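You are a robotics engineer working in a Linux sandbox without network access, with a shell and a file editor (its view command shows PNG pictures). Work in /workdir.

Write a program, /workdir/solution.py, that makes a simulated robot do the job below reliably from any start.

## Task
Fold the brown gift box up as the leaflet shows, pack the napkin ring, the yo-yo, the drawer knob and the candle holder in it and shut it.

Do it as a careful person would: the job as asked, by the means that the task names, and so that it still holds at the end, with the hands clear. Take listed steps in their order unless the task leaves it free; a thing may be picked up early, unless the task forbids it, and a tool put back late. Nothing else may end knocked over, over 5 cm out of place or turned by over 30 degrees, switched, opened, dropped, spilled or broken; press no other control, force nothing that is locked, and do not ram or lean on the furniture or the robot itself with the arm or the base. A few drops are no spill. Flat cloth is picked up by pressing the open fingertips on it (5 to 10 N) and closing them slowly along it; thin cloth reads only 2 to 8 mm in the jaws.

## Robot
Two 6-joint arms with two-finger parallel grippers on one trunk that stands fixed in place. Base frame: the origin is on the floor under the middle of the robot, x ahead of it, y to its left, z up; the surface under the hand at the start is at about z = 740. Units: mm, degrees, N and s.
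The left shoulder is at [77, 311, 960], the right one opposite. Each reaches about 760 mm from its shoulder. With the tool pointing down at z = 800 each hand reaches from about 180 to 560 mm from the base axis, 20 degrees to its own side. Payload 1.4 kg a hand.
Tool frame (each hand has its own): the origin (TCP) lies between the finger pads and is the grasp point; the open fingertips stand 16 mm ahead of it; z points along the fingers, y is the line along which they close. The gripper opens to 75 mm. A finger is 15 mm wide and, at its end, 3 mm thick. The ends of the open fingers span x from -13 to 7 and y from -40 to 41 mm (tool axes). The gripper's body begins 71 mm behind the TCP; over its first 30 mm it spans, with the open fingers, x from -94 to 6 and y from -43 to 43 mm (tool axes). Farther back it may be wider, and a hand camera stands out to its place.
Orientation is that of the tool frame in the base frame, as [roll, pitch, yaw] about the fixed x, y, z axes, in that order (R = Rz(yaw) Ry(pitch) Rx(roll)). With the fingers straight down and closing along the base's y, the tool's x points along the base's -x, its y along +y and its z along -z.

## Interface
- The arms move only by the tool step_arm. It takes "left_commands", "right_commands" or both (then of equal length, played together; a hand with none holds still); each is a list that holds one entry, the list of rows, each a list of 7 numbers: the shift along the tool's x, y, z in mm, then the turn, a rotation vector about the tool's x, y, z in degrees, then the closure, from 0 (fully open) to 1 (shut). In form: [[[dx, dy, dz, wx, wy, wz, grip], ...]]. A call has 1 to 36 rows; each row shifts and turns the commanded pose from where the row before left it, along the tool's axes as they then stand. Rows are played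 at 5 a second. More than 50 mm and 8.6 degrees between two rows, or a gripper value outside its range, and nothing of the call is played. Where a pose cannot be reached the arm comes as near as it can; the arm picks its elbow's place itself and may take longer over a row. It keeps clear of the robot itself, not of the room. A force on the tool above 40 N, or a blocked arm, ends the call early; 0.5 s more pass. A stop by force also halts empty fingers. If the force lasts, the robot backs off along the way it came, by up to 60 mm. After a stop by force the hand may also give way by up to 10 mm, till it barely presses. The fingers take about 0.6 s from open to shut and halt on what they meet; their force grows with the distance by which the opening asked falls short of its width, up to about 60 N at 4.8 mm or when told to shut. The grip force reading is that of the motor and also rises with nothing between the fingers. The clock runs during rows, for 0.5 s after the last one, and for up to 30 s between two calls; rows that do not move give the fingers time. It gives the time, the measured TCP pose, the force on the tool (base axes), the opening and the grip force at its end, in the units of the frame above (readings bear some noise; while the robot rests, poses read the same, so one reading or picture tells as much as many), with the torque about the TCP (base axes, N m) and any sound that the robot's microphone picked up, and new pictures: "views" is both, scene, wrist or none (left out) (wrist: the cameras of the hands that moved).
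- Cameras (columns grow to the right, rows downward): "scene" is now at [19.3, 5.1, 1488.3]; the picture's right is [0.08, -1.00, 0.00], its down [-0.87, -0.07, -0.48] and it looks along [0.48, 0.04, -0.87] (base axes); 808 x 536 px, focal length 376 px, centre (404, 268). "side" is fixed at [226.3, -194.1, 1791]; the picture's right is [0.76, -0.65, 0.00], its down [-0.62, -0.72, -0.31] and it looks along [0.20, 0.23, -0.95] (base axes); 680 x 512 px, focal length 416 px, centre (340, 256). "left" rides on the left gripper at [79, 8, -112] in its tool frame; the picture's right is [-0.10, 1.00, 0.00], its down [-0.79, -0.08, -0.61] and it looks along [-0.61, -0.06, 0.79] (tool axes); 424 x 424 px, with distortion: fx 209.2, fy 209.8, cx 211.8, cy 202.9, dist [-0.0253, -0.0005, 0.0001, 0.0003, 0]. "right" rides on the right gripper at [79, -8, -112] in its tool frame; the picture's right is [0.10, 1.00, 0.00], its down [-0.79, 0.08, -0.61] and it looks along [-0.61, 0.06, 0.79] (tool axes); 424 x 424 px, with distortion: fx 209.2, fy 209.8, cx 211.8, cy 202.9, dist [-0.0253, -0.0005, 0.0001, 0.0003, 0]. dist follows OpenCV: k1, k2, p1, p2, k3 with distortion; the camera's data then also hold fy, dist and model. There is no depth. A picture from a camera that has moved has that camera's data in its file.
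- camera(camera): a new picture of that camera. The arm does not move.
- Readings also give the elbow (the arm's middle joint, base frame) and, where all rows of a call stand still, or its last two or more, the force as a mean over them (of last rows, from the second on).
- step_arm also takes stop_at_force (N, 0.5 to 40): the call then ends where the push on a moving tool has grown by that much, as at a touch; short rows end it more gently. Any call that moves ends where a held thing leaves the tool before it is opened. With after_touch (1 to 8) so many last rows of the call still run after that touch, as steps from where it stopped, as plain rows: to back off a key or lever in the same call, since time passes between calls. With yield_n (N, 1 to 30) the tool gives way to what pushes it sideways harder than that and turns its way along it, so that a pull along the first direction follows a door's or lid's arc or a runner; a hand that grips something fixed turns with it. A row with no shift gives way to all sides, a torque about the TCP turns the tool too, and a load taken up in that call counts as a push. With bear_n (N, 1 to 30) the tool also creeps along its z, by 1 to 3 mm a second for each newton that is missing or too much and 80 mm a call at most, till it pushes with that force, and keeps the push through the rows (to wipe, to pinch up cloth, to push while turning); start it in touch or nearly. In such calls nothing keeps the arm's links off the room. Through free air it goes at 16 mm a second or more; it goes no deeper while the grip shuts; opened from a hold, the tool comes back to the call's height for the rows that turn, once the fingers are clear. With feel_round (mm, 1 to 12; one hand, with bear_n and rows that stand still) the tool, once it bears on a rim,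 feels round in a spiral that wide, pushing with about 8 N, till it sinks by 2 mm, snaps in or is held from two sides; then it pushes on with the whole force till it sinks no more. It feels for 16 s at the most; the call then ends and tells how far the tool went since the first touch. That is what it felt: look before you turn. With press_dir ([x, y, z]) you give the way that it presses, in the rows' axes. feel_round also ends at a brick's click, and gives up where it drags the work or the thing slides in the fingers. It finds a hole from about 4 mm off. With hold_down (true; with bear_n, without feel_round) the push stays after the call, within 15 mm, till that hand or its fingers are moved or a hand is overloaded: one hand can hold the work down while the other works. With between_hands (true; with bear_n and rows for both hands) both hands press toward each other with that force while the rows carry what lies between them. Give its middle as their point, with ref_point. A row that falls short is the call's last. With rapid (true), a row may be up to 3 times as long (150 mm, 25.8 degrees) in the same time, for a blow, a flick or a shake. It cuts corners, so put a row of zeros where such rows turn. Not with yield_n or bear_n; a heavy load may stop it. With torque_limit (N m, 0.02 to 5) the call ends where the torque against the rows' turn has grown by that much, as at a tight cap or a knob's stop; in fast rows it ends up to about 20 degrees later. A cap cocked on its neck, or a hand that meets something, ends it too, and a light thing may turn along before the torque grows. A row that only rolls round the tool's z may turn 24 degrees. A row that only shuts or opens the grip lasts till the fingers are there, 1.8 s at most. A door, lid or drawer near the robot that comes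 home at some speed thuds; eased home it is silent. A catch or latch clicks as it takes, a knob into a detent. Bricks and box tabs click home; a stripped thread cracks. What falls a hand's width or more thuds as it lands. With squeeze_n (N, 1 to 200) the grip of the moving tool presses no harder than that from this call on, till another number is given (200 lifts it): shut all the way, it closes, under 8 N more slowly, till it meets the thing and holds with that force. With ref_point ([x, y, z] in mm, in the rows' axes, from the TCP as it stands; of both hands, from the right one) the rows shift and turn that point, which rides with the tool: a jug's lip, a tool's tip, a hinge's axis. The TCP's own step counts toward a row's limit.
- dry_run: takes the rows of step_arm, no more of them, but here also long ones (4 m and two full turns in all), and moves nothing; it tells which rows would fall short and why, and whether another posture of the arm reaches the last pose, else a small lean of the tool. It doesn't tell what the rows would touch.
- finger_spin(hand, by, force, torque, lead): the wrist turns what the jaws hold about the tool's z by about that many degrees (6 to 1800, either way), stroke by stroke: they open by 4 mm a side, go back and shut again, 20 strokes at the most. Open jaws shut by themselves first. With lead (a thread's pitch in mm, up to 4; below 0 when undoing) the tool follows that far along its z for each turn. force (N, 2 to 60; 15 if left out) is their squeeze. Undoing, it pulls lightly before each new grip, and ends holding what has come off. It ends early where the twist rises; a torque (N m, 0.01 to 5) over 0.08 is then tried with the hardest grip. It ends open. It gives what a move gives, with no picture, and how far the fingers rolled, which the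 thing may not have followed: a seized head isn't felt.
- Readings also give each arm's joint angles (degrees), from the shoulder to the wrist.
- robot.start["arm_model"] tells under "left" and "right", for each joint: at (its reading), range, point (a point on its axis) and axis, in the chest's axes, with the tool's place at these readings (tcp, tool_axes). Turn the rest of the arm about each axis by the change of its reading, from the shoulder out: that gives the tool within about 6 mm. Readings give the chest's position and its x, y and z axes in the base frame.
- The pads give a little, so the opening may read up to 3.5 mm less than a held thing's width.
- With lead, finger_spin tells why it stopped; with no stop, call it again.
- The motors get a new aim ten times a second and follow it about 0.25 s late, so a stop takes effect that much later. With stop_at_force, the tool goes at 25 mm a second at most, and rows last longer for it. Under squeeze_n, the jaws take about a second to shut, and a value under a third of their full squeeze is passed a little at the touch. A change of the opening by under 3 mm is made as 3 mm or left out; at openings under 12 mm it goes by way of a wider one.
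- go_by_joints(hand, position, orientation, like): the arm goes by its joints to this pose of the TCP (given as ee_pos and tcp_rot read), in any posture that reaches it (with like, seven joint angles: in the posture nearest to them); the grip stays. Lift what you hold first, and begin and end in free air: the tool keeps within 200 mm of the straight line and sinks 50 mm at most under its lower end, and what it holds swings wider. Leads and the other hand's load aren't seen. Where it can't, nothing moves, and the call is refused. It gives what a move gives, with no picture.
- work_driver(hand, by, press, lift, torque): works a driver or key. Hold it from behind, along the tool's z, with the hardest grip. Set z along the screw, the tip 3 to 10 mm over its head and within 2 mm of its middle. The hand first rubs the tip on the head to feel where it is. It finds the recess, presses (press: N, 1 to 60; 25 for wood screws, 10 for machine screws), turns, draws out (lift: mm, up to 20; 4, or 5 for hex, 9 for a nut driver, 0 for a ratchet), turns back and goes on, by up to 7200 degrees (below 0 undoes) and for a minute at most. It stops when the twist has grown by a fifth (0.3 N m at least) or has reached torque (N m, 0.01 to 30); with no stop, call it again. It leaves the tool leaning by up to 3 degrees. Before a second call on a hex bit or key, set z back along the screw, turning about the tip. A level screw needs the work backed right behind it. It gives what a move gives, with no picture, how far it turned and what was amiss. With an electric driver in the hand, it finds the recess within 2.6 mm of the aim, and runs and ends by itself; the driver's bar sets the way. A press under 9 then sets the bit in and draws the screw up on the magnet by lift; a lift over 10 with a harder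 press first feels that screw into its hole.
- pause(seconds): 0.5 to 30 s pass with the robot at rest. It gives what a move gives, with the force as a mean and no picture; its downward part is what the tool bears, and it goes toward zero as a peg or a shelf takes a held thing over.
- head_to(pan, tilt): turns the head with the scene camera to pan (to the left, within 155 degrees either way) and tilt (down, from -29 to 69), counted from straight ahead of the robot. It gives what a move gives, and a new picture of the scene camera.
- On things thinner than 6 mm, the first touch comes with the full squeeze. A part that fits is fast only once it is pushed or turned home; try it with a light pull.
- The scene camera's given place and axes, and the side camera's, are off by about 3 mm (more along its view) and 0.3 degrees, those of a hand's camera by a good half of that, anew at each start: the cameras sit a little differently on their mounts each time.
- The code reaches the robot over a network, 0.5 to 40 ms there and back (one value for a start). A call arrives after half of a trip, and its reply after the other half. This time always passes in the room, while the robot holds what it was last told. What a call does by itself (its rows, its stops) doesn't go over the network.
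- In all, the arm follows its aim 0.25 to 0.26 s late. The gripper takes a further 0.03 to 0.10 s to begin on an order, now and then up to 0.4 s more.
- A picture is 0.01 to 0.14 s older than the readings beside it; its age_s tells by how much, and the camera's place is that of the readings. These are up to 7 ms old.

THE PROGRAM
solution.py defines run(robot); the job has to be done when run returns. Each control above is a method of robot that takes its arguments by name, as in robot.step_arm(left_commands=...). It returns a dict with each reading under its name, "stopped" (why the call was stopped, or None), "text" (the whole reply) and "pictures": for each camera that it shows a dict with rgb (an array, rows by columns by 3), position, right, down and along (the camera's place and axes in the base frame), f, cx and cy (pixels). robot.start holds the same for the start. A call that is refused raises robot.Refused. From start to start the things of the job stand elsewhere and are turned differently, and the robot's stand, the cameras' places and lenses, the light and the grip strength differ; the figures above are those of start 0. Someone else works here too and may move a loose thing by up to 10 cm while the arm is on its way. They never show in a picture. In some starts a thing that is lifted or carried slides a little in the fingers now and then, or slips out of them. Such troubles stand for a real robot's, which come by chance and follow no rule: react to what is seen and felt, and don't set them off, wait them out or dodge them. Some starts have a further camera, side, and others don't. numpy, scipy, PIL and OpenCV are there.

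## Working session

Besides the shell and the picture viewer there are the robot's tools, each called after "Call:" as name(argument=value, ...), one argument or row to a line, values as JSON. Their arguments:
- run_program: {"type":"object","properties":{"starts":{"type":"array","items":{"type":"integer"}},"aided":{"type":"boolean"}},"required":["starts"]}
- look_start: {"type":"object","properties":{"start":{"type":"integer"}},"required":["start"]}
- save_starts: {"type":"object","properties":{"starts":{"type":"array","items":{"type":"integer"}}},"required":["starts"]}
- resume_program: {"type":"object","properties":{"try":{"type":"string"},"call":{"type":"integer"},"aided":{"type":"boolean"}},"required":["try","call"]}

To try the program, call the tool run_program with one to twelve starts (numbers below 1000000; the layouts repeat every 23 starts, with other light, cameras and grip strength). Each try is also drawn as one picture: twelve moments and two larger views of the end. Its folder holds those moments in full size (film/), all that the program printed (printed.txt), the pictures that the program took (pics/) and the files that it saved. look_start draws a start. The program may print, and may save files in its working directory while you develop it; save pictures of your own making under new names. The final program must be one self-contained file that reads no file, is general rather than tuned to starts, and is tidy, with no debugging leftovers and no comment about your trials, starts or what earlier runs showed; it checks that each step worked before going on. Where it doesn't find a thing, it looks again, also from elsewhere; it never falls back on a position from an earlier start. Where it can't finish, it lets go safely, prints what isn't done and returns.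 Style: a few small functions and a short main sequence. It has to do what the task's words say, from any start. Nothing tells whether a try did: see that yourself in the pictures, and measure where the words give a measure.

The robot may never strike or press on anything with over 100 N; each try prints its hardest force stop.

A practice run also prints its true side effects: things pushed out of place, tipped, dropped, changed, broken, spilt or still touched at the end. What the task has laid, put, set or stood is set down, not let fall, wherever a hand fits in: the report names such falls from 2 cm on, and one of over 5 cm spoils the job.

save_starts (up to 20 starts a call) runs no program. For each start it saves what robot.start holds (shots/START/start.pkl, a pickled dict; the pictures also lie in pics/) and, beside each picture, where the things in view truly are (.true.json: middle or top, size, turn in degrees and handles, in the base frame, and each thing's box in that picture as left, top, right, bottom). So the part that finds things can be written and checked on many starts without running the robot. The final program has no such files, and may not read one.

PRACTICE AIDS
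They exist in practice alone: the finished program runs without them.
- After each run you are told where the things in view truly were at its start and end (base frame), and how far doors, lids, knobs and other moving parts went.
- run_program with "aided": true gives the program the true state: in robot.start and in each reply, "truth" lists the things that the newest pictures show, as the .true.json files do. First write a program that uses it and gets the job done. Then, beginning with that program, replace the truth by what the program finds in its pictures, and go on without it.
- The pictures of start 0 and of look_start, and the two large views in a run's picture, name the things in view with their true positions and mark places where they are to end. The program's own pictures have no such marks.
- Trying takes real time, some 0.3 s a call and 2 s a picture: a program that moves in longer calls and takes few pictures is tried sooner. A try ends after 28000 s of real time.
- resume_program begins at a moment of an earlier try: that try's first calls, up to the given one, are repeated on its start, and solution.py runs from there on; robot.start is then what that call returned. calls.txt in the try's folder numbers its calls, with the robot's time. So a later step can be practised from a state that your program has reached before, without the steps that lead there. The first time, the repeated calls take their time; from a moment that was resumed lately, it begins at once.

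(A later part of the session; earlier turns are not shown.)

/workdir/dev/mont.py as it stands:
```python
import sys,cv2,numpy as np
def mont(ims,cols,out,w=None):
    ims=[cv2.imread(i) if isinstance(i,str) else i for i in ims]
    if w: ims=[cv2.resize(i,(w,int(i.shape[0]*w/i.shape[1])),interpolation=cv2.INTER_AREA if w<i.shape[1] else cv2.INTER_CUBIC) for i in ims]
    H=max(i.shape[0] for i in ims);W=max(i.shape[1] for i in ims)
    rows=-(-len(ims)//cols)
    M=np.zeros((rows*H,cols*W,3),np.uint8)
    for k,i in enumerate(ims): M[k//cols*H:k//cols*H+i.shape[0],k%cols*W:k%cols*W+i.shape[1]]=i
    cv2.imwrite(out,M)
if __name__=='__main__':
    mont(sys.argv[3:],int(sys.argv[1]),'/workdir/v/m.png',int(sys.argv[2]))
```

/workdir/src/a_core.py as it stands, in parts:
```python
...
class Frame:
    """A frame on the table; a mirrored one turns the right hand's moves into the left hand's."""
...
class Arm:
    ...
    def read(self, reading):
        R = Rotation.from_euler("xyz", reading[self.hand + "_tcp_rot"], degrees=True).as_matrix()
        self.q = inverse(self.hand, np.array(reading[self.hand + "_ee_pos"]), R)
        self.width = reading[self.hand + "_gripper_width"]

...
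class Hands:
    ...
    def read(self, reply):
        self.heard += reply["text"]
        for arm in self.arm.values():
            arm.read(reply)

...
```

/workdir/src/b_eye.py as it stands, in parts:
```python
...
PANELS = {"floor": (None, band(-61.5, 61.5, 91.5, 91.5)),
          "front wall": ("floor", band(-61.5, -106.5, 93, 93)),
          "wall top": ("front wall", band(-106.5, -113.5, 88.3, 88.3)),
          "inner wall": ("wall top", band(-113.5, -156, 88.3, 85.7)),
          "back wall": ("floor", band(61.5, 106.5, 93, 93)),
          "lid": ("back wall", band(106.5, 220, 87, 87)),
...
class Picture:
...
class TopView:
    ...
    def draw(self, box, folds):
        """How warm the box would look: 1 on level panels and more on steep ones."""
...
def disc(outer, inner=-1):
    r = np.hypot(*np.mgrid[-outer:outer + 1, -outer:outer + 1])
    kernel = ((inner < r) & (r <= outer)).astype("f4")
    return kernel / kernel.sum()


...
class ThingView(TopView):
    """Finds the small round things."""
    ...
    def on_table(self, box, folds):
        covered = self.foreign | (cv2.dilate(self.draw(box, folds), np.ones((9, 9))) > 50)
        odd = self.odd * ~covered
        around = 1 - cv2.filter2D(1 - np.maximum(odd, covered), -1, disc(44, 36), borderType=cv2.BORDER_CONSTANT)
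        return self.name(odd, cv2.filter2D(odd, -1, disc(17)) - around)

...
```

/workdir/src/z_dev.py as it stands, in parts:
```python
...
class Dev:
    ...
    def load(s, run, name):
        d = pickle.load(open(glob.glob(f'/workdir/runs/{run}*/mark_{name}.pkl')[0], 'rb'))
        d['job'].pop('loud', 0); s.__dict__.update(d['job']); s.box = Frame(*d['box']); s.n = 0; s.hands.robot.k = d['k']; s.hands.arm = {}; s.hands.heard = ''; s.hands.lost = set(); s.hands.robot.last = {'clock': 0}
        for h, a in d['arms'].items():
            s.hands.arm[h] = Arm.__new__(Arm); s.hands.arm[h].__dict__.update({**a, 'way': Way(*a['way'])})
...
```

```bash
cd /workdir; cat src/c_task.py
```

```text
# ---------------------------------------------------------------- the job

FOLDING_POSE, ROLLING_POSE = Frame(373, -97, -96), Frame(455, -115, -103)
WING_POSE, PACKING_POSE = Frame(310, -60, -86), Frame(340, -5, -180)
WORK_STRIP = (-420, 240)  # the folding needs the table between these y
PARKING = {"left": [(x, y) for y in (285, 380) for x in (430, 350, 270)], "right": [(x, -445) for x in (430, 350, 510, 270)]}
PLACES = {"napkin ring": (11, -17, -54), "yo-yo": (46, 26, 46), "drawer knob": (-44, -21, -62), "candle holder": (-24, 26, -56)}
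GRIPS = [(0, 0), (0, 30), (0, -30), *((tilt, 0) for tilt in (10, 20, -10, -20, 30, 40))]  # the tool's lean and turn
LOCKED = {"front wall": 89, "wall top": 85, "inner wall": 94, "left side": 89, "right side": 89,
          "left front ear": 90, "right front ear": 90}
WALL, HALF_WIDTH, HALF_DEPTH = 45, 91.5, 61.5
FINGER = np.array([(x, y, -up) for up, back, half in ((0, 6, 2.5), (8, 13, 4.2), (16, 20, 6), (24, 27, 9), (32, 34, 12))
                   for x in (6, -back) for y in (half, -half)])  # the shut fingers, from their tip


def xz(v, y=0):
    return np.array([v[0], y, v[1]])


def under(angle, tilt, length, depth=12):
    """Where, out and up from its hinge, a shut fingertip holds a flap at an angle."""
    face = 103 - tilt
    if angle < face:
        return length * cs(angle) + 1.5 * cs(angle - 90) - depth * cs(face) + 2.5 * cs(face - 90) + (0, 1.5)
    return (length - depth) * cs(angle) + 4 * cs(angle - 90) + (0, 1.5)


def grasp(place, height, R, gap=0):
    """The way that has the middle of the jaws at a height over a place."""
    return Way(place + height * Z, R, gap, tip=np.zeros(3))


def fingertip(gap, side=1):
    return np.array([0, side * gap / 2, 16])


class Job(Scene):
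    def attempt(self, action, expected=()):
        """Do something, get clear if it goes wrong, and look at what came of it. Tells whether it ran through."""
        smooth = True
        try:
            action()
        except Failed as trouble:
            print("Trouble:", trouble)
            smooth = False
            self.hands.recover()
        self.look(expected)
        return smooth

    def fold(self, pose, action, expected):
        """Work hinges, with the box near a pose, till they are seen to rest near the expected angles."""
        for _ in range(4):
            self.bring(pose, 30)
            self.attempt(action, expected)
            if all(self.folds[name] > angle - 9 for name, angle in expected.items()):
                return
        if any(self.folds[name] < 0.7 * angle for name, angle in expected.items()):
            raise Failed(f"the {' and '.join(expected)} would not fold")

    def bring(self, pose, slack=12):
        """Clear the table round a pose and move the box there."""
        for _ in range(12):
            strays = [name for name, place in self.things.items() if WORK_STRIP[0] < place[1] < WORK_STRIP[1]]
            if strays:
                self.attempt(partial(self.park, strays[0]))
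            elif np.linalg.norm(pose.origin - self.box.origin) < slack and abs(wrap(pose.yaw - self.box.yaw)) < slack / 3:
                return
            else:
                tray = min(self.folds["left side"], self.folds["right side"]) > 45
                self.attempt(partial(self.carry if tray else self.slide, pose))
        raise Failed("the box could not be brought where the hands can work it")

    def angle(self, side):
        return np.clip(self.folds[side], 65, 92)

    def calibrate(self):
        """Let each hand's camera see the flat blank, to learn where the hand truly is."""
        for hand, arm in self.hands.arm.items():
            for _ in range(3):
                box, views = self.box, list(arm.views)
                centre = Frame(*np.clip(box.origin[:2], (390, -150), (410, 80)), -90).side(hand)
                for at, R in (((90, -80, 140), tool(-100, -30, 15)), ((100, -70, 90), tool(-70, 0, 25)),
                              ((100, 60, 100), tool(-60, 0, 40)), ((60, -20, 100), tool(-10, -90, 20))):
                    self.hands.move(hand, [centre.way(at, R)])
                    refine(arm, self.picture(hand), box)
                self.look()
                if len(arm.views) > len(views) and np.linalg.norm(self.box.origin - box.origin) < 3:
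                    break
                arm.views = views

    def hold(self, hand, way, force=16):
        """Press the card down with the shut fingertips."""
        self.hands.travel(hand, way._replace(at=way.at + 20 * Z))
        self.hands.touch(hand, way, force)

    def slide(self, goal):
        """Slide and turn the flat blank toward a pose, under a fingertip of each hand."""
        start, shift, ways = self.box.origin, goal.origin - self.box.origin, {}
        turn = np.clip((goal.yaw - self.box.yaw + 135) % 360 - 135, -50, 50)
        for hand, s in SIDE.items():
            points = [start + u * shift + rot(Z, (u - 0.5) * turn) @ (0, 112 * s, 3) for u in np.linspace(0, 1, 31)]
            R = self.hands.arm[hand].choose(lambda R: [Way(p, R) for p in points[::10]],
                       [tool(180 - s * aside, 110 * s, tilt) for aside in (0, 60, 120) for tilt in (20, 32, 45)])
            self.hold(hand, Way(points[0], R), 10)
            ways[hand] = [Way(b, R, 0, 6.5 * (b - a) / np.linalg.norm(b - a) - 10 * Z) for a, b in zip(points, points[1:])]
        self.hands.play({hand: each[:1] for hand, each in ways.items()}, 12, 0)
        self.hands.play(ways, 12)
        self.hands.steer({hand: each[-1:] for hand, each in ways.items()})

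    def crease_side(self, hand):
        """Start a side's fold: one hand holds it down while the other lifts the blank by its far edge."""
        lifter, hands = OTHER[hand], self.hands
        self.hold(hand, self.box.side(hand).way((114, 0, 3), tool(-90, 0, 25)))
        hinge, span = self.box.side(lifter).sub(-HALF_WIDTH, 0), 2 * HALF_WIDTH + WALL

        def way(at, push=(0, 0)):
            return hinge.way(xz(at), tool(-90, 0, 12), 30, xz(push), fingertip(30, -1))

        def arc(angles):
            return [way((span - 3) * cs(a), -6 * cs(a)) for a in angles]

        hands.travel(lifter, way((span + 14, 20)))
        hands.touch(lifter, way((span + 12, 0)), 6)
        hands.move(lifter, [way((span, 0), (-10, -6)), way((span - 2, 0), (-8, -3))], 4)
        hands.move(lifter, arc(range(0, 46, 5)), 8)
        hands.move(lifter, arc(range(45, 9, -5)) + [way((span - 3) * cs(8), (-2, 0)), way((span + 25, 25))], 12)

    def sweep(self, hand, hinge, R, length, start, top):
        """Fold a flap over to an angle with the finger that is under it, and ease it back."""
        def arc(angle, force):
            return hinge.way(xz(under(angle, 42, length)), R, 0, xz(force * cs(max(angle, 42) + 90)))

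        force = self.hands.crank(hand, arc, start, top)
        back = [arc(a, force * max(a - top + 50, 0) / 50) for a in range(top, 70, -10)]
        self.hands.move(hand, [*back, hinge.way((length, 0, 55), R)], 8)

    def fold_side(self, hand):
        self.hold(OTHER[hand], self.box.side(OTHER[hand]).way((10, 0, 3), tool(-90, 0, 25)))
        hinge, R = self.box.side(hand).sub(HALF_WIDTH, 0), tool(-90, 0, 40)
        self.hands.travel(hand, hinge.way((69, 0, 15), R))
        self.hands.move(hand, [hinge.way((x, 0, 2), R) for x in (57, 41)], 10)
        self.sweep(hand, hinge, R, WALL, 20, 152)

    def fold_ears(self, hand):
        self.hold(OTHER[hand], self.box.side(OTHER[hand]).way((25, 0, 3), tool(-90, 0, 25)))
        frame, lean = self.box.side(hand), rot(Y, 93 - self.angle(hand + " side"))
        if self.folds[hand + " back ear"] < 78:
            self.push_ear(hand, frame, lean, tool(-90, -90, 6))
        if self.folds[hand + " front ear"] < 78:
            self.push_ear(hand, frame.sub(0, 0, 0, -1), lean, tool(-15, -90, 8))

    def push_ear(self, hand, frame, lean, upright):
        """Push an ear round with a finger, low at first so that the side does not give way instead."""
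        def way(angle, off=0, lift=0):
            turn, share = lean @ rot(Z, angle), np.clip(angle / 95, 0, 1) ** 2
            R, height, ahead = rot(Y, 37 - 12 * share) @ upright, 11 + 18 * share, -turn @ X
            hull = FINGER @ R.T
            off += 1.5 + (hull[hull @ lean @ Z < 46 - height] @ ahead).max()
            at = (HALF_WIDTH, 58.2, 1.5 + lift) + turn @ (off, 42 - 4 * share, height)
            return frame.way(at, R, 0, np.clip(angle / 30, 0, 2.5) * ahead * (lift == 0))

        self.hands.travel(hand, way(-25, 8, 4))
        self.hands.move(hand, [way(a) for a in range(-20, 161, 10)], 6)
        self.hands.move(hand, [way(a, 2, 1) for a in range(160, 105, -18)] + [way(106, 4, 50)], 12)

    def pinch(self, hand, way, gap=36):
        """Take hold of a standing wall."""
        self.hands.travel(hand, way._replace(at=way.at - 50 * way.R[:, 2], gap=gap))
        self.hands.hover(hand, way._replace(gap=gap), 15)
        self.hands.move(hand, [way], wait=5)

    def side_grip(self, wall, y, lean):
        """The point and the tool's axes for pinching a side that stands at an angle, leant toward the front."""
        return xz((HALF_WIDTH, 1.5) + 16 * cs(wall), y), rot(Y, 90 - wall) @ tool(-90, -90, lean)

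    def hold_side(self, hand):
        """Pinch a side, set it upright and press the tray down by it."""
        frame = self.box.side(hand)
        self.pinch(hand, frame.way(*self.side_grip(self.angle(hand + " side"), 15, 9)))
        self.hands.move(hand, [frame.way(*self.side_grip(91, 15, 9), 0, -14 * Z)], 5)

    def nudge_side(self, hand):
        """Push a side upright, so that its ears come down level."""
        out, against = (self.box.side(hand).way((x, -30, 33), tool(-90, -50, 35), 0, -push * X) for x, push in ((122, 0), (93, 2)))
        self.hands.travel(hand, out)
        self.hands.move(hand, [against, against, out], 6)

    def by_a_side(self, plan, leans):
        """Pinch a side with whichever hand and lean reach best, and go along plan(side, lean)."""
        def strain(option):
            ways = plan(*option[1:])
            return self.hands.arm[option[0]].strain([backed(ways[0], 50), *ways])

        options = [(hand, side, lean) for lean in leans for side in ("right", "left") for hand in (side, OTHER[side])]
        hand, *grip = min(options, key=strain)
        ways = plan(*grip)
        self.pinch(hand, ways[0])
        self.hands.move(hand, ways, 6)
        self.hands.let_go(hand)

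    def crease_end(self, end):
        """Start the fold of the front or back wall by tipping the tray onto it."""
        pivot = np.array([0, end * HALF_DEPTH, 0])

        def plan(side, lean):
            at, R = self.side_grip(self.angle(side + " side"), end * 25, lean)
            return [self.box.side(side).way(pivot + rot(X, -end * a) @ (at - pivot), rot(X, -end * a) @ R, 0,
                                            -min(a / 3, 7) * Z) for a in (*range(0, 56, 7), *range(56, -1, -7))]

        self.by_a_side(plan, (40, 30, 20, 10) if end > 0 else (-22, -10, 0))

    def carry(self, place):
        """Slide the tray to a place."""
        start = self.box
        shift, turn = (place.origin - start.origin)[:2], wrap(place.yaw - start.yaw)

        def plan(side, lean):
            grip = self.side_grip(self.angle(side + " side"), 0, lean)
            return [Frame(*(start.origin[:2] + u * shift), start.yaw + u * turn).side(side).way(*grip, 0, -2 * (u > 0) * Z)
                    for u in np.linspace(0, 1, 9)]

        self.by_a_side(plan, (9, 20, 0, -10))

    def at_front(self, at, tilt, gap=0, push=(0, 0), finger=-1):
        """The left hand's inner (-1) or outer fingertip, so far out and up from the front wall's hinge."""
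        hinge = self.box.side("left").sub(55, -HALF_DEPTH, -90)
        return hinge.way(xz(at), rot(X, -22) @ tool(90, 0, tilt), gap, xz(push), fingertip(gap, finger))

    def curl_front(self):
        """Raise the front wall by the inner wall, and roll that over the ears."""
        def behind(wall, roll, force):
            tilt = np.interp(wall + roll, (70, 105, 150), (28, 10, 0))
            at = WALL * cs(wall) + 7 * cs(wall + min(0.8 * roll, 90)) + under(wall + roll, tilt, 44, 13)
            return self.at_front(at, tilt, np.clip((roll - 55) * 1.6, 0, 52), force * cs(wall + roll + 90))

        self.hands.travel("left", self.at_front((112, 12), 28))
        self.hands.move("left", [self.at_front((80, 12), 28)], 10)
        self.hands.move("left", [behind(a, a / 6, a / 30) for a in range(25, 91, 5)], 6)
        self.folds.update({"wall top": 55, "inner wall": 50})
        self.hands.move("left", [behind(90, a, 5.5) for a in range(15, 146, 5)], 5)

    def curl_again(self):
        """Take a curled front wall between the fingers: one sets it upright, the other turns the inner wall down."""
        def astride(wall, height, tilt, gap):
            push = 3 * cs(wall + 90) + (0, (gap - 75) / 10)
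            return self.at_front(height * cs(wall) + 1.5 * cs(wall - 90) + (0, 1.5), tilt, gap, push, 1)

        wall = np.clip(self.folds["front wall"], 30, 90)
        self.hands.travel("left", self.at_front((WALL * cs(wall)[0] + 16, 22), 40, 75, finger=1))
        self.hands.move("left", [astride(a, 34, 40, 75) for a in np.linspace(wall, 92, 8)], 6)
        self.hands.move("left", [astride(92, 36 - 22 * u, 35 - 35 * u, 60 - 34 * u) for u in np.linspace(0, 1, 9)], 5)

    def roll_front(self):
        """Roll the front wall over the ears, pinch it double as low as the fingers go and press the tabs home."""
        hands, low = self.hands, self.at_front((-21, 10), 0, 26, (0, -1))
        self.hold_side("right")
        self.nudge_side("left")
        self.curl_again() if self.folds["wall top"] else self.curl_front()
        if hands.arm["left"].error() @ self.box.R @ Y < -14:
            raise Failed("the inner wall is caught on an ear")
        hands.steer({"left": [low]})
        hands.move("left", [low])
        hands.let_go("right")
        hands.move("left", [self.at_front((-8, 10), 0, 8, (0, -1))], wait=6)
        self.press_tabs("left", "right")

    def press_tabs(self, hand, presser):
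        """Bear on the wall's top while the hand that pinches it works the tabs over their slots."""
        hands, arm = self.hands, self.hands.arm[hand]
        pinch = Way(arm.point(), arm.way.R)
        hands.move(hand, [pinch._replace(gap=8)])
        hands.bear(presser, self.box.side(presser).way((55, self.box.local(arm.point())[1] + 3, 50), tool(-90, 0, 25)), 18)
        for gap in (8, 5, 0, 8, 0):
            hands.move(hand, [pinch._replace(gap=gap)] * 6 + [pinch._replace(gap=16)], wait=4)
            if "click" in hands.heard:
                self.folds.update(LOCKED)
                break
        hands.let_go(hand, 70)

    def fold_flap(self, hand, hinge, press, lean, top):
        """Fold a flap of the raised lid right over: the lid is pressed down till the flap lands on a finger."""
        hands, R = self.hands, rot(Y, 44) @ tool(-90, -90, lean)
        hands.travel(hand, hinge.way((62, 0, 12), R), 100)
        hands.move(hand, [hinge.way((x, 0, 6), R) for x in (50, 26)], 10)
        hands.travel(OTHER[hand], press._replace(at=press.at + 55 * Z), 100)
        hands.move(OTHER[hand], [press._replace(push=-4 * Z)], 6, wait=0)
        hands.touch(OTHER[hand], press, 16)
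        self.sweep(hand, hinge, R, 37, 27, top)
        hands.withdraw(hand, 100)
        hands.rise(OTHER[hand], 100)

    def fold_wing(self, hand):
        press = self.box.side(OTHER[hand]).way((10, 155, 3), tool(-80, -35, 28))
        self.fold_flap(hand, self.box.side(hand).sub(87, 168), press, 18, 185)

    def fold_lid_flap(self):
        press = self.box.way((0, 150, 3), tool(0, -90, 30))
        self.fold_flap("right", self.box.sub(0, 220, 90), press, 0, 94)

    def raise_lid(self):
        """Lift the lid from behind, the back wall first, till it leans over the box."""
        hinge = self.box.sub(15, HALF_DEPTH, 90)

        def behind(wall, lid):
            tilt, depth = np.interp(wall + lid, (90, 150), (40, 16)), np.interp(wall + lid, (75, 125), (22, 56))
            at = WALL * cs(wall) + under(wall + lid, tilt, 113.5, depth)
            return hinge.way(xz(at), tool(-90, 0, tilt), 0, xz(depth / 20 * cs(wall + lid + 90)))

        self.hands.travel("right", hinge.way((185, 0, 14), tool(-90, 0, 40)), 130)
        self.hands.move("right", [hinge.way((165, 0, 12), tool(-90, 0, 40))], 10)
        self.hands.move("right", [behind(a, a / 5) for a in range(20, 91, 5)], 10)
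        self.hands.move("right", [behind(90, a) for a in range(20, 61, 5)], 5)

    def on_lid(self, lid, span, push=(0, 0)):
        """One fingertip is on the lid's middle, the other is so far ahead along it and so deep under its face."""
        gap, at = np.hypot(*span), (1, WALL + 1.5) + 59 * cs(lid + 90) + 1.5 * cs(lid)
        R = tool(-90, 0, 90 - lid - azimuth(span))
        return self.box.sub(15, HALF_DEPTH, 90).way(xz(at), R, gap, xz(push), fingertip(gap, -1))

    def tuck_flap(self):
        """Hook the leading finger over the lid's flap and lead that in behind the front wall."""
        def hooked(lid, flap):
            push = (flap - 52) / 12 * cs(lid - 77) + cs(lid + 193)
            return self.on_lid(lid, (54.5, 1.5) + 26 * cs(flap) + 1.5 * cs(flap - 90), push)

        self.hands.move("right", [self.on_lid(57, gap * cs(10), (-1, -1)) for gap in range(15, 73, 8)], 5)
        self.hands.move("right", [hooked(57, a) for a in range(52, 100, 10)], 5)
        self.hands.steer({"right": [hooked(a, 112) for a in (58, 64, 70, 75)]}, 3)
        unhook = [self.on_lid(75 + 5 * u, (48 + 26 * u, 26 - 20 * u), (0, -2 - 2 * u)) for u in np.linspace(0, 1, 6)]
        self.hands.move("right", unhook, 4)

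    def shut(self):
        """Tuck the lid's flap in, unless it is in already, while the left hand holds the box; then press the lid home."""
        hands, anchor = self.hands, self.box.way((-18, -54, 50), tool(0, -85, 66))
        if self.folds["lid"] < 70:
            hands.bear("left", anchor, 20)
            self.raise_lid()
            self.tuck_flap()
            hands.move("left", [anchor, anchor._replace(at=self.box.at(-18, -95, 58))], 8)
        else:
            hands.travel("right", self.on_lid(70, (74, -10)), 130)
        hands.steer({"right": [self.on_lid(a, (74, -10), (0, -3)) for a in (86, 92)]})
        hands.rise("right", 100)

    def sight(self, hand, place, R):
        """Where exactly the hand's camera shows the thing that should be at a place on the table."""
        self.hands.travel(hand, grasp(np.maximum(place, (255, -np.inf, 0)), 75, R, 75), 100)
        seen = ThingView(self.picture(hand), place[:2] - 150, place[:2] + 150).on_table(self.box, self.folds)
        for each in seen.values():
            if np.linalg.norm(each - place) < 25:
                return each
        raise Failed("a thing is no longer where it was")

    def pick(self, hand, place, R):
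        hands = self.hands
        hands.hover(hand, grasp(place, 52, R, 75), 20)
        hands.hover(hand, grasp(place, 22, R, 75), 15)
        hands.move(hand, [grasp(place, 22, R)], wait=5, squeeze_n=30)
        if not 15 < hands.arm[hand].width < 60:
            raise Failed("the jaws missed a thing")

    def put(self, hand, place, R, height):
        """Set the held thing down from a height, and go back up."""
        hands = self.hands
        hands.hover(hand, grasp(place, height, R), 20)
        hands.hover(hand, grasp(place, 52, R), 10)
        hands.hover(hand, grasp(place, 25, R), 10)
        hands.move(hand, [grasp(place, 21, R)._replace(push=-2 * Z)], 5)
        hands.move(hand, [grasp(place, 21, R), grasp(place, 21, R, hands.arm[hand].width + 12)], wait=4, squeeze_n=200)
        hands.rise(hand, height)

    def move_thing(self, hand, start, R, route, goal, R_goal, height):
        """Carry a thing low along a route, then at a height to its goal; if that fails, put it back."""
        self.pick(hand, start, R)
        try:
            route = [grasp(start, 64, R), *(grasp(place, 64, R_goal) for place in route)]
            self.hands.move(hand, [*route, grasp(route[-1].at, height - 64, route[-1].R)], 25, wait=0)
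            self.put(hand, goal, R_goal, height)
        except Failed:
            if self.hands.arm[hand].width > 15 and self.hands.arm[hand].way.gap == 0:
                self.hands.rise(hand, 120)
                self.put(hand, start, R, 120)
            raise

    def park(self, name):
        """Move a thing out of the way of the folding, to where its hand can take it from straight above."""
        start = self.things[name]
        hand = "left" if start[1] > self.box.origin[1] else "right"
        spots = [np.r_[spot, TABLE] for spot in PARKING[hand]]
        spots = [spot for spot in spots if self.table.vacancy(spot) == max(map(self.table.vacancy, spots))]

        def lean(place, tilt, turn):
            heading = azimuth((60, 300 * SIDE[hand]) - place[:2]) if tilt > 0 else 180 - SIDE[hand] * turn
            return tool(heading, heading, tilt)

        def plan(option):
            return [grasp(place, z, lean(place, *option[1:])) for place in (start, option[0]) for z in (22, 64, 100)]

        goal, *grip = self.hands.arm[hand].choose(plan, [(spot, *grip) for grip in GRIPS for spot in spots])
        height = 64 if self.folds["left side"] < 45 else 115
        R = lean(start, *grip)
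        self.move_thing(hand, self.sight(hand, start, R), R, [], goal, lean(goal, *grip), height)

    def pack(self, name):
        """Put a thing in its place in the box, going round the open lid."""
        start, (x, y, heading) = self.find(name), PLACES[name]
        hand = "left" if start[1] > self.box.origin[1] else "right"
        arm, R_goal = self.hands.arm[hand], self.box.R @ tool(heading)

        def plan(R):
            return [grasp(start, z, R) for z in (22, 100)]

        R = arm.choose(plan, [tool(180 - SIDE[hand] * turn) for turn in (0, 30, -30, 60)])
        if arm.strain(plan(R)) > 6:
            return self.park(name)
        route = [(x, -125)] if hand == "left" else [(-150, min(self.box.local(start)[1], 330)), (-150, y)]
        route = [self.box.at(*each) for each in route]
        self.move_thing(hand, self.sight(hand, start, R), R, route, self.box.at(x, y, 3), R_goal, 87)

    def repack(self, name, found):
        """Move a thing that has fallen into the box to its place there."""
        (x, y, heading), names = PLACES[name], list(PLACES)
        packed = [PLACES[each][:2] for each in names[:names.index(name)]]

        def clearance(turn):
            tips = found + np.outer((-40, 40), cs(turn + 90))
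            return min([((HALF_WIDTH, HALF_DEPTH) - abs(tips)).min(),
                        *(np.linalg.norm(tips - other, axis=1).min() - 24 for other in packed)])

        turn = max(range(-90, 90, 10), key=clearance)
        hand, start, R = "left" if turn < 0 else "right", self.box.at(*found, 3), self.box.R @ tool(turn)
        self.hands.travel(hand, grasp(start, 87, R, 75), 110)
        self.move_thing(hand, start, R, [], self.box.at(x, y, 3), self.box.R @ tool(heading), 87)

    # ------------------------------------------------------------ the leaflet's steps

    def lay_out(self):
        self.hands.robot.head_to(pan=GAZES[-1][0], tilt=GAZES[-1][1])
        self.look()
        self.calibrate()
        for name in PLACES:
            self.find(name)
        self.bring(FOLDING_POSE)
        self.calibrate()

    def raise_sides(self):
        for hand in SIDE:
            self.fold(FOLDING_POSE, partial(self.crease_side, hand), {f"{hand} side": 14})
        for hand in SIDE:
            self.fold(FOLDING_POSE, partial(self.fold_side, hand), {f"{hand} side": 78})

    def turn_ears_in(self):
        for hand in SIDE:
            self.fold(FOLDING_POSE, partial(self.fold_ears, hand),
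                      {f"{hand} side": 64, f"{hand} back ear": 87, f"{hand} front ear": 87})
        self.fold(FOLDING_POSE, partial(self.crease_end, 1), {"back wall": 19})

    def lock_front(self):
        self.bring(ROLLING_POSE)
        self.fold(ROLLING_POSE, partial(self.crease_end, -1), {"front wall": 22})
        self.hands.heard = ""
        for _ in range(4):
            self.bring(ROLLING_POSE, 30)
            self.attempt(self.roll_front, {"front wall": 89})
            if "click" in self.hands.heard and self.folds["front wall"] > 65:
                self.folds.update(LOCKED)
                self.loose -= set(LOCKED)
                return
        raise Failed("the inner wall's tabs would not lock")

    def fold_lid(self):
        self.bring(WING_POSE)
        for hand in SIDE:
            self.fold(WING_POSE, partial(self.fold_wing, hand), {f"{hand} wing": 96})
        self.bring(PACKING_POSE)
        self.fold(PACKING_POSE, self.fold_lid_flap, {"flap": 54})

    def pack_things(self):
        for name, place in PLACES.items():
            before, found = self.edges_inside(), None
            for _ in range(6):
                smooth = self.attempt(partial(self.pack, name) if found is None else partial(self.repack, name, found))
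                found = None if name in self.things else self.newcomer(before)
                if found is not None and np.linalg.norm(found - place[:2]) < (25 if smooth else 10):
                    break
            if found is None:
                raise Failed(f"the {name} could not be packed")

    def shut_lid(self):
        for _ in range(4):
            self.attempt(self.shut, {"back wall": 88, "lid": 92})
            if self.folds["back wall"] + self.folds["lid"] > 173:
                return
            self.bring(PACKING_POSE, 45)
        raise Failed("the lid would not stay shut")
```

```bash
cd /workdir; cat src/d_run.py src/y_job.py src/z_dev.py dev/f1.py dev/f2.py mk.sh fin.sh sm.py dev/show.py; ls runs/110_start21 | head -80
```

```text
def run(robot):
    job = Job(Hands(robot))
    steps = {"laying the blank out": job.lay_out,
             "raising the sides": job.raise_sides,
             "turning the ears in": job.turn_ears_in,
             "locking the front wall": job.lock_front,
             "folding the lid's wings and flap": job.fold_lid,
             "packing the things": job.pack_things,
             "shutting the lid": job.shut_lid}
    for done, step in enumerate(steps.values()):
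        try:
            step()
        except (Failed, robot.Refused) as trouble:
            with suppress(Failed, robot.Refused):
                job.hands.recover()
            print(f"Stopped: {trouble}. Not done: {', '.join(list(steps)[done:])}.")
            return
    print("The box is folded, packed and shut.")

class DevJob(Dev, Job):
    STEPS = ['lay_out', 'raise_sides', 'turn_ears_in', 'lock_front', 'fold_lid', 'pack_things', 'shut_lid']
    def __init__(s, robot):
        Job.__init__(s, DevHands(robot)); s.hands.job = s; s.T = {}; s.bias = None
    def picture(s, camera):
        p = Job.picture(s, camera); r = s.hands.robot.reply
        s.seen = s.note(r); pickle.dump({**r, 'mount': (p.position, p.axes)}, open(f'snap{s.n:03d}_{camera}.pkl', 'wb')); s.n += 1
        return p
    def look(s, expected=()):
        Job.look(s, expected); T = s.seen; b = T.get('box'); out = [f'#{s.n - 1}', np.r_[s.box.origin[:2], s.box.yaw]]
        if b:
            e = np.r_[s.box.origin[:2] - b['centre'][:2], wrap(s.box.yaw - b['yaw'])]
            if s.bias is None: s.bias = e; out.append('bias')
            else: e = e - s.bias
            out.append('(%.1f %.1f %.1f)' % tuple(e) + (f" TILT {b['tilt']}" if b['tilt'] > 1 else ''))
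        for n, a in s.folds.items():
            t = T.get(n, {}).get('now')
            if n in expected or (t is not None and abs(t - a) > 9): out.append(f"{ab(n)}={a:.0f}" + (f"/{t:.0f}" if t is not None else ''))
        for n in LOOKS:
            if n in s.things and n in T and np.linalg.norm(s.things[n][:2] - T[n]['centre'][:2]) > 16: out.append(f"!{ab(n)} {s.things[n][:2]}/{T[n]['centre']}")
            if n in T and T[n]['tilt'] > 10: out.append(f"{ab(n)} tilt {T[n]['tilt']}")
        out.append('[' + ' '.join(ab(n) for n in s.things) + ']')
        log('  ', *out)
    def attempt(s, action, expected=()):
        f = getattr(action, 'func', action); s.hands.quiet = f.__name__ not in getattr(s, 'loud', ())
        log(f"{s.hands.robot.last['clock']:.0f}s c{s.hands.robot.k}", f.__name__, *[a for a in getattr(action, 'args', ()) if not isinstance(a, Frame)]); LOG.flush()
        s.save(f'c{s.hands.robot.k}')
        def act():
            try: action()
            except Failed as e: log('   TROUBLE', e); raise
        return Job.attempt(s, act, expected)
    def calibrate(s):
        Job.calibrate(s)
        for h, a in s.hands.arm.items(): log('   calib', h[0], [len(v[2][0]) for v in a.views[-4:]], np.round(a.offset, 1).tolist(), a.shift)
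    def newcomer(s, before):
        f = Job.newcomer(s, before); log('   in', f); return f
    def pick(s, hand, place, R):
        if s.hands.virtual: return s.hands.hover(hand, grasp(place, 22, R, 75))
        Job.pick(s, hand, place, R); a = s.hands.arm[hand]
        t = min((np.array(s.T[n]['centre'][:2]) for n in LOOKS if n in s.T), key=lambda c: np.linalg.norm(c - place[:2]), default=None)
        log('   picked', hand[0], a.way.at[:2], 'true', t, f'tilt {np.degrees(np.arccos(min(1, -R[2, 2]))):.0f} w{a.width:.0f}')
    def script(s, frm=None, to=None):
        for n in s.STEPS[s.STEPS.index(frm) + 1 if frm else 0:s.STEPS.index(to) + 1 if to else None]:
            getattr(s, n)(); s.mark(n)


# ================= development rig (not part of the final program)
import pickle, glob, os
LOG = open('log.txt', 'w')
np.set_printoptions(precision=0, suppress=True, linewidth=200)
def log(*a): print(*a, file=LOG, flush=True)
BALLS = [((0, 0, 12), 6, 1), ((-10, 0, -20), 16, 1), ((-25, 0, -48), 24, 1)] + [((x, y, -78), 22, 0) for x in (-15, -44, -72) for y in (-22, 22)] + [((-44, 0, z), 32, 0) for z in (-110, -140, -170)] + [((84, 0, -118), 22, 0), ((20, 0, -105), 12, 0), ((50, 0, -105), 12, 0)]
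BALLS += [((x, y * k, z), r, 0) for x, y, z, r in ((-88, 50, -64, 12), (12, 46, -60, 10), (-40, 52, -70, 14), (-64, 50, -68, 12), (-14, 50, -66, 12)) for k in (1, -1)]
def balls(hand, q, gap):
    p, R = forward(hand, q); out = [[*(p + R @ (np.array(c) + [0, s * f * gap / 2, 0])), r] for c, r, f in BALLS for s in ((-1, 1) if f else (1,))]
    R = rot(Z, -SIDE[hand] * q[0]); p = np.array([60, 300 * SIDE[hand], 960]) + R @ (20, 0, 0)
    for bend, link, bs in ((q[1], (0, 0, 264), []), (q[2] - 90, (245, 0, 60), [(-121, 0, 14, 52)]), (q[3], (74, 0, 0), [(7, 0, 67, 34), (-26, 0, 66, 34), (-60, 0, 9, 47)])):
        R = R @ rot(Y, bend); p = p + R @ link; out += [[*(p + R @ b[:3]), b[3]] for b in bs]
    return np.array(out)
LEAF = Frame(565, 25, -85)
def leaflet(A):
    L = LEAF.local(A[:, :3]); return (np.hypot(np.maximum(L[:, 0], 0), np.maximum(np.maximum(L[:, 2] * .578 - L[:, 1] * .816, 0), L[:, 2] - 265)) - A[:, 3]).min()
class Counter:
    def __init__(s, robot): s.robot = robot; s.k = 0; s.start = s.last = robot.start; s.Refused = getattr(robot, 'Refused', Exception)
    def __getattr__(s, a):
        f = getattr(s.robot, a)
        def call(**kw):
            r = f(**kw); s.k += 1
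            s.reply = r
            if 'clock' in r: s.last = r
            return r
        return call
class Virtual:
    def __init__(s, n): s.start = pickle.load(open(f'/workdir/shots/{n}/start.pkl', 'rb')); s.n = n
class DevHands(Hands):
    verbose = 1; quiet = True
    def __init__(s, robot):
        s.virtual = isinstance(robot, Virtual)
        if 'left_ee_pos' in robot.start: super().__init__(Counter(robot))
        else: s.robot = Counter(robot)
    def play(s, ways, speed=35, wait=2, **limits):
        import sys
        f = sys._getframe(1); names = []
        while f and len(names) < 2:
            if f.f_code.co_name not in ('move', 'm', 'play'): names.append(f.f_code.co_name)
            f = f.f_back
        if s.virtual:
            for hand, ws in ways.items():
                arm, oth = s.arm[hand], s.arm[OTHER[hand]]
                st = arm.steps(ws, max(speed, 25)); m = min((10 - arm.strain([w]), i) for i, w in enumerate(st)); d = lf = 999
                O = balls(oth.hand, oth.goal, oth.way.gap)
                for w in st:
                    arm.rows(w); A = balls(hand, arm.goal, w.gap)
                    if len(ways) == 1: d = min(d, (np.linalg.norm(A[:, None, :3] - O[None, :, :3], axis=2) - A[:, 3:] - O[:, 3]).min())
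                    lf = min(lf, leaflet(A))
                arm.q = arm.goal + FLEX * arm.lead + BACKLASH * arm.sense
                s.worst = np.minimum(getattr(s, 'worst', 99), (m[0], d, lf))
                if s.verbose and (m[0] < 6 or d < 5 or lf < 10):
                    w = st[m[1]]; log('!!', hand[0], '<'.join(names), f'room {m[0]:.0f} arms {d:.0f} leaf {lf:.0f}', w.at, inverse(hand, w.at - w.R @ w.tip, w.R))
            return
        h0 = len(s.heard); B = s.job.box or FOLDING_POSE; ok = True
        try: super().play(ways, speed, wait, **limits)
        except Failed as e: ok = False; err = e
        extra = [l for l in s.heard[h0:].replace('clock', '\nclock').split('\n') if l and not l.startswith(('left_', 'right_', 'chest', 'head', 'clock', 'stops so far')) and 'joints allow' not in l]
        if extra: log('   TEXT', names, extra)
        for hand, ws in ways.items():
            arm, w = s.arm[hand], ws[-1]
            if not ok or (not s.quiet and names[0] not in ('hover', 'rise', 'travel', 'withdraw', 'crank', 'touch', 'steer')):
                log(f"{s.robot.last['clock']:.0f}", hand[0], '<'.join(names), B.local(arm.point(w.tip)), 'e', (arm.point(w.tip) - w.at) @ B.R, 'F', np.array(s.robot.last[hand + '_wrist_force']) @ B.R, f'w{arm.width:.1f}', '' if ok else 'STOP')
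        if not ok: raise err
        if names[0] in ('hover', 'withdraw', 'calibrate', 'rise') and wait >= 2:
            for hand in ways:
                a = s.arm[hand]
                if not a.way.push.any():
                    with open('free.txt', 'a') as f: print(int(hand == 'left'), ['hover', 'withdraw', 'calibrate', 'rise'].index(names[0]), *np.round(np.r_[a.q, a.aim, a.sense, a.goal], 3).tolist(), file=f)
        if not s.quiet and names[0] in getattr(s.job, 'film', {}): s.job.snap(*s.job.film[names[0]])
    def hover(s, hand, way, speed=35):
        super().hover(hand, way, speed); e = s.arm[hand].error()
        if not s.virtual and np.linalg.norm(e) > 5: log("   hover error", hand[0], e @ s.job.box.R)
    def crank(s, hand, path, start, end):
        tr = []
        def p(a, f):
            if f and not s.virtual:
                tip = s.arm[hand].point(); r = min(range(start, end + 1), key=lambda a: np.linalg.norm(path(a, 0).at - tip))
                t = path(0, 0).at - path(180, 0).at; t[2] = 0; t = cs(r)[0] * t / np.linalg.norm(t) + cs(r)[1] * Z
                tr.append(f'{r}{(tip - path(r, 0).at) @ t:+.0f}:{f:.0f}')
            return path(a, f)
        f = super().crank(hand, p, start, end)
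        if not s.quiet or getattr(s, 'cranks', 0) or max(abs(int(re.search(r'[+-]\d+', x)[0])) for x in tr or ['+0']) > 6 or len(tr) > 30: log('   crank', *tr)
        return f
    def steer(s, ways, *a, **k):
        k0 = s.robot.k; super().steer(ways, *a, **k)
        if not s.quiet: log('   steer', s.robot.k - k0, *[f'{h[0]} e {s.arm[h].error() @ s.job.box.R} push {s.arm[h].way.push @ s.job.box.R}' for h in ways])
    def touch(s, hand, way, force):
        super().touch(hand, way, force)
        if not s.quiet: log('   height', hand[0], round(s.arm[hand].shift[2], 1))
class Dev:
    """mixin: truth, snapshots, marks"""
    n = 0
    def note(s, r):
        t = r.get('truth') or []
        t = t['things'] if isinstance(t, dict) else t
        seen = {x['name'].replace('brown gift box ', '').replace('brown gift ', '').replace('lid wing', 'wing').replace('lid flap', 'flap'): x for x in t}
        s.T = {**getattr(s, 'T', {}), **seen}; return seen
    def snap(s, *cams):
        for c in cams:
            s.picture(c); log(f'   #{s.n - 1}', ' '.join(f"{ab(n)}={t['now']:.0f}" for n, t in sorted(s.seen.items()) if 'now' in t and abs(t['now']) > 1.5))
    def mark(s, name):
        log('MARK', name, 'call', s.hands.robot.k); s.save(name)
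    def save(s, name):
        pickle.dump({'job': {k: v for k, v in s.__dict__.items() if k not in ('hands', 'robot', 'box', 'table', 'view', 'empty', 'loud', 'film')}, 'box': (*s.box.origin[:2], s.box.yaw), 'k': s.hands.robot.k,
                     'arms': {h: {**a.__dict__, 'way': tuple(a.way), 'views': []} for h, a in s.hands.arm.items()}}, open(f'mark_{name}.pkl', 'wb'))
    def load(s, run, name):
        d = pickle.load(open(glob.glob(f'/workdir/runs/{run}*/mark_{name}.pkl')[0], 'rb'))
        d['job'].pop('loud', 0); s.__dict__.update(d['job']); s.box = Frame(*d['box']); s.n = 0; s.hands.robot.k = d['k']; s.hands.arm = {}; s.hands.heard = ''; s.hands.lost = set(); s.hands.robot.last = {'clock': 0}
        for h, a in d['arms'].items():
            s.hands.arm[h] = Arm.__new__(Arm); s.hands.arm[h].__dict__.update({**a, 'way': Way(*a['way'])})
ab = lambda n: ''.join(w[0] for w in n.split()).upper() if n != 'lid' else 'LID'
def run(robot):
    j = DevJob(robot); j.loud = (); j.script()
def run(robot):
    j = DevJob(robot); H = j.hands; j.load('102_start18', 'c359'); H.quiet = False
    j.film = {'fold_flap': ('left',), 'crank': ('left',), 'touch': ('left',)}
    j.fold_wing('left'); j.look({'left wing': 96})
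#!/bin/bash
cd /workdir; cat src/[a-c]_*.py src/z_dev.py src/y_job.py "$@" dev/guard.py > solution.py; python3 -m py_compile solution.py
#!/bin/bash
cd /workdir; cat src/[a-d]_*.py > solution.py; python3 -m py_compile solution.py
#!/usr/bin/env python3
# compact summary of the logs of a run: one line per attempt
import sys, glob, re
run = sys.argv[1] if len(sys.argv) > 1 else sorted(glob.glob('/workdir/runs/*'))[-1].split('/')[-1][:3]
for d in sorted(glob.glob(f'/workdir/runs/{run}*')):
    out = []
    for l in open(d + '/log.txt'):
        l = re.sub(r'\s+', ' ', l).strip().replace('[ ', '[').replace('. ', ' ').replace('.]', ']')
        m = re.match(r'(\d+)s c(\d+) (.*)', l)
        if m: out.append(f"| c{m[2]} " + m[3].replace('crease_', 'cr_').replace('fold_', '').replace(' left', ' L').replace(' right', ' R').replace('napkin ', '').replace('drawer ', '').replace(' holder', '')); continue
        if l.startswith('#'):
            e = re.search(r'\((.*?)\)', l); big = e and max(abs(float(x)) * k for x, k in zip(e[1].split(), (1, 1, 2.5))) > 3.5
            rest = re.sub(r'^#\d+ \[.*?\] (\(.*?\)|bias)|\[[A-Z ]*\]$', '', l).strip()
            out.append((l.split()[0] + ' ' if rest or big else '') + (e[0] if big else '') + rest); continue
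        if l.startswith(('MARK', 'hover error')) or 'click' in l and 'stopped' not in l: 
            if 'click' in l: out.append('click')
            if l.startswith('hover error') and max(map(abs, map(float, re.findall(r'-?\d+', l)))) > 8: out.append(l)
            continue
        if l.startswith('calib'):
            if min(map(int, re.findall(r'\d+', l)[:4])) < 70: out.append(l[:34])
            continue
        if l.startswith('picked'): out.append(' '.join(l.split()[-3:]).replace('tilt 0 ', '')); continue
        out.append(l)
    print(d.split('/')[-1], re.sub(' +', ' ', ' '.join(out)), '\n')
import sys,glob,pickle,cv2,numpy as np
sys.path.insert(0,'/workdir/dev')
from mont import mont
# show.py run cols width spec...   spec: 3r / 3l / 3s / 3d [:x0,y0,x1,y1]
run=sorted(glob.glob('/workdir/runs/*'))[int(sys.argv[1])] if sys.argv[1].startswith('-') else glob.glob(f'/workdir/runs/{sys.argv[1]}_*')[0]
ims=[]
for s in sys.argv[4:]:
    s,*crop=s.split(':'); c={'r':'right','l':'left','s':'scene','d':'side'}[s[-1]]
    im=pickle.load(open(f'{run}/snap{int(s[:-1]):03d}_{c}.pkl','rb'))['pictures'][c]['rgb'][...,::-1].copy()
    b=list(map(int,crop[0].split(','))) if crop else {'s':(250,100,560,400),'d':(190,110,510,420)}.get(s[-1],(0,0,424,300))
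    im=im[b[1]:b[3],b[0]:b[2]]; w=int(sys.argv[3])
    im=cv2.resize(im,(w,im.shape[0]*w//im.shape[1]),interpolation=cv2.INTER_CUBIC)
    im=((im/255.)**.8*255).astype('u1')
    cv2.putText(im,s,(5,20),0,.7,(0,0,255),2); ims.append(im)
mont(ims,int(sys.argv[2]),'/workdir/v/m.png')
calls.txt
film
film.png
free.txt
log.txt
mark_c101.pkl
mark_c24.pkl
mark_c31.pkl
mark_c38.pkl
mark_c45.pkl
mark_c52.pkl
mark_c59.pkl
mark_c66.pkl
mark_c73.pkl
mark_c80.pkl
mark_c87.pkl
mark_c94.pkl
pics
printed.txt
snap000_scene.pkl
snap001_left.pkl
snap002_left.pkl
snap003_left.pkl
snap004_left.pkl
snap005_scene.pkl
snap006_right.pkl
snap007_right.pkl
snap008_right.pkl
snap009_right.pkl
snap010_scene.pkl
snap011_left.pkl
snap012_scene.pkl
snap013_left.pkl
snap014_scene.pkl
snap015_left.pkl
snap016_scene.pkl
snap017_left.pkl
snap018_scene.pkl
snap019_left.pkl
snap020_scene.pkl
snap021_left.pkl
snap022_scene.pkl
snap023_left.pkl
snap024_scene.pkl
snap025_left.pkl
snap026_scene.pkl
snap027_left.pkl
snap028_scene.pkl
snap029_left.pkl
snap030_scene.pkl
snap031_left.pkl
snap032_scene.pkl
snap033_left.pkl
snap034_scene.pkl
solution.py
```

```bash
cd /workdir; head -20 runs/110_start21/log.txt; python3 dev/show.py 110_start21 2 600 10s:150,0,660,400 11l:0,0,424,424 2>&1 | tail -3; ls runs | grep 110
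```

```text
   #0 [ 387. -170.  255.] bias (-3.1 0.7 -0.3) [CH NR Y DK]
   #5 [ 387. -170.  255.] (-0.0 -0.0 0.0) [CH NR Y DK]
   #10 [ 387. -170.  255.] (-0.1 0.1 -0.0) [CH NR Y DK]
   calib l [213, 199, 160, 224] [1.1, 0.3, -1.6, -1.5, 2.5, 0.5] [-8.  2.  0.]
   calib r [214, 210, 170, 212] [0.8, -0.5, -0.5, 0.8, 1.9, -0.5] [1. 1. 0.]
37s c24 park napkin ring
   TROUBLE a thing is no longer where it was
   #12 [ 387. -170.  255.] (-0.1 -0.0 0.0) [CH NR Y DK]
51s c31 park napkin ring
   TROUBLE a thing is no longer where it was
   #14 [ 387. -170.  255.] (-0.0 -0.0 -0.0) [CH NR Y DK]
65s c38 park napkin ring
   TROUBLE a thing is no longer where it was
   #16 [ 387. -170.  255.] (-0.1 0.0 0.0) [CH NR Y DK]
80s c45 park napkin ring
   TROUBLE a thing is no longer where it was
   #18 [ 387. -170.  255.] (0.1 -0.0 -0.0) [CH NR Y DK]
94s c52 park napkin ring
   TROUBLE a thing is no longer where it was
   #20 [ 387. -170.  255.] (-0.0 -0.0 0.0) [CH NR Y DK]
    run=sorted(glob.glob('/workdir/runs/*'))[int(sys.argv[1])] if sys.argv[1].startswith('-') else glob.glob(f'/workdir/runs/{sys.argv[1]}_*')[0]
                                                                                                   ~~~~~~~~~~~~~~~~~~~~~~~~~~~~~~~~~~~~~~~~~~~^^^
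IndexError: list index out of range
110_start18
110_start20
110_start21
110_start22
```

```bash
cd /workdir; sed -i 's#runs/{sys.argv\[1\]}_\*#runs/{sys.argv[1]}*#' dev/show.py; python3 dev/show.py 110_start21 2 600 10s:150,0,660,400 11l:0,0,424,424 2>&1 | tail -3
```

```text
(no output)
```

View /workdir/v/m.png

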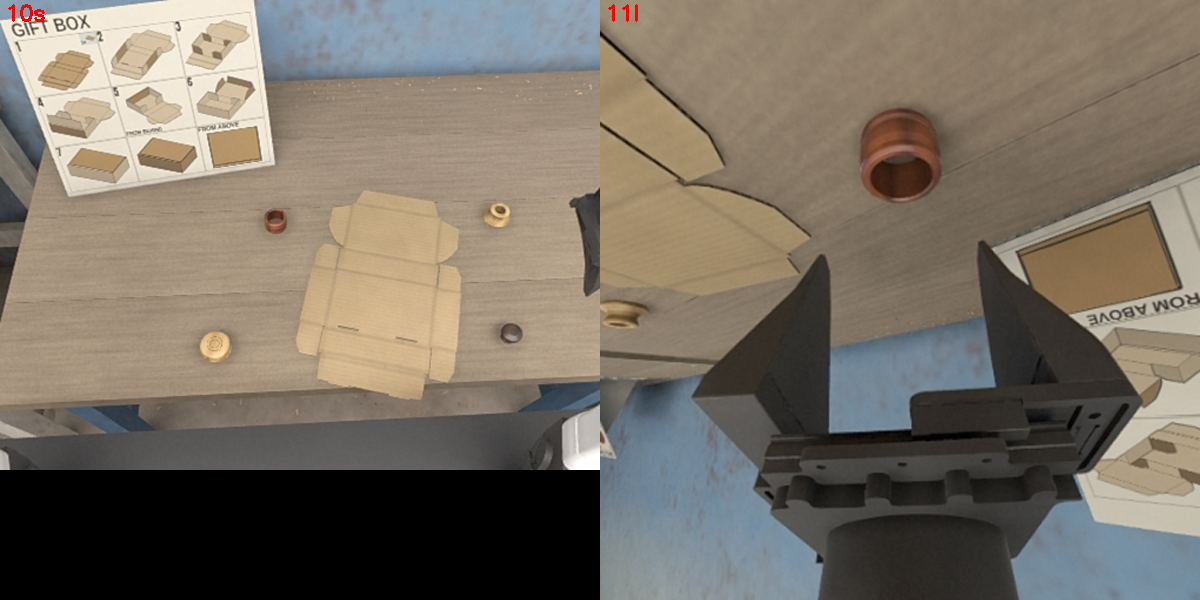

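```bash
cd /workdir; cat > dev/t21.py <<'E'
import sys,pickle,numpy as np,cv2
exec(open('src/a_core.py').read()+open('src/b_eye.py').read())
np.set_printoptions(precision=2,suppress=True)
d=pickle.load(open('runs/110_start21/snap011_left.pkl','rb'))
p=Picture(d['pictures']['left']); p.position,p.axes=d['mount']
print(p.position)
place=np.array([578,11,740.])
v=ThingView(p,place[:2]-150,place[:2]+150)
box=Frame(387,-170,255); folds=dict.fromkeys(list(PANELS)[1:],0)
print(v.on_table(box,folds))
covered = v.foreign | (cv2.dilate(v.draw(box, folds), np.ones((9, 9))) > 50)
odd = v.odd * ~covered
around = 1 - cv2.filter2D(1 - np.maximum(odd, covered), -1, disc(44, 36), borderType=cv2.BORDER_CONSTANT)
sc=cv2.filter2D(odd, -1, disc(17)) - around
print(sc.max(),np.unravel_index(sc.argmax(),sc.shape))
im=np.hstack([np.clip(x,0,1)*255 for x in (v.odd,covered,around,sc,v.warm*2+.5,v.light+.5)]).astype('u1')
cv2.imwrite('v/m.png',im)
y,x=np.unravel_index(sc.argmax(),sc.shape); r=np.hypot(*(np.indices(sc.shape)-np.array([y,x])[:,None,None]))
print(np.median(v.colour[r<17],0),np.percentile(v.light[r<17],(10,90)))
E
python3 dev/t21.py
```

```text
[471.08  78.62 874.38]
{}
1.0 (np.int64(152), np.int64(146))
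[ 0.48  0.27 -1.16] [-1.47 -0.24]
```

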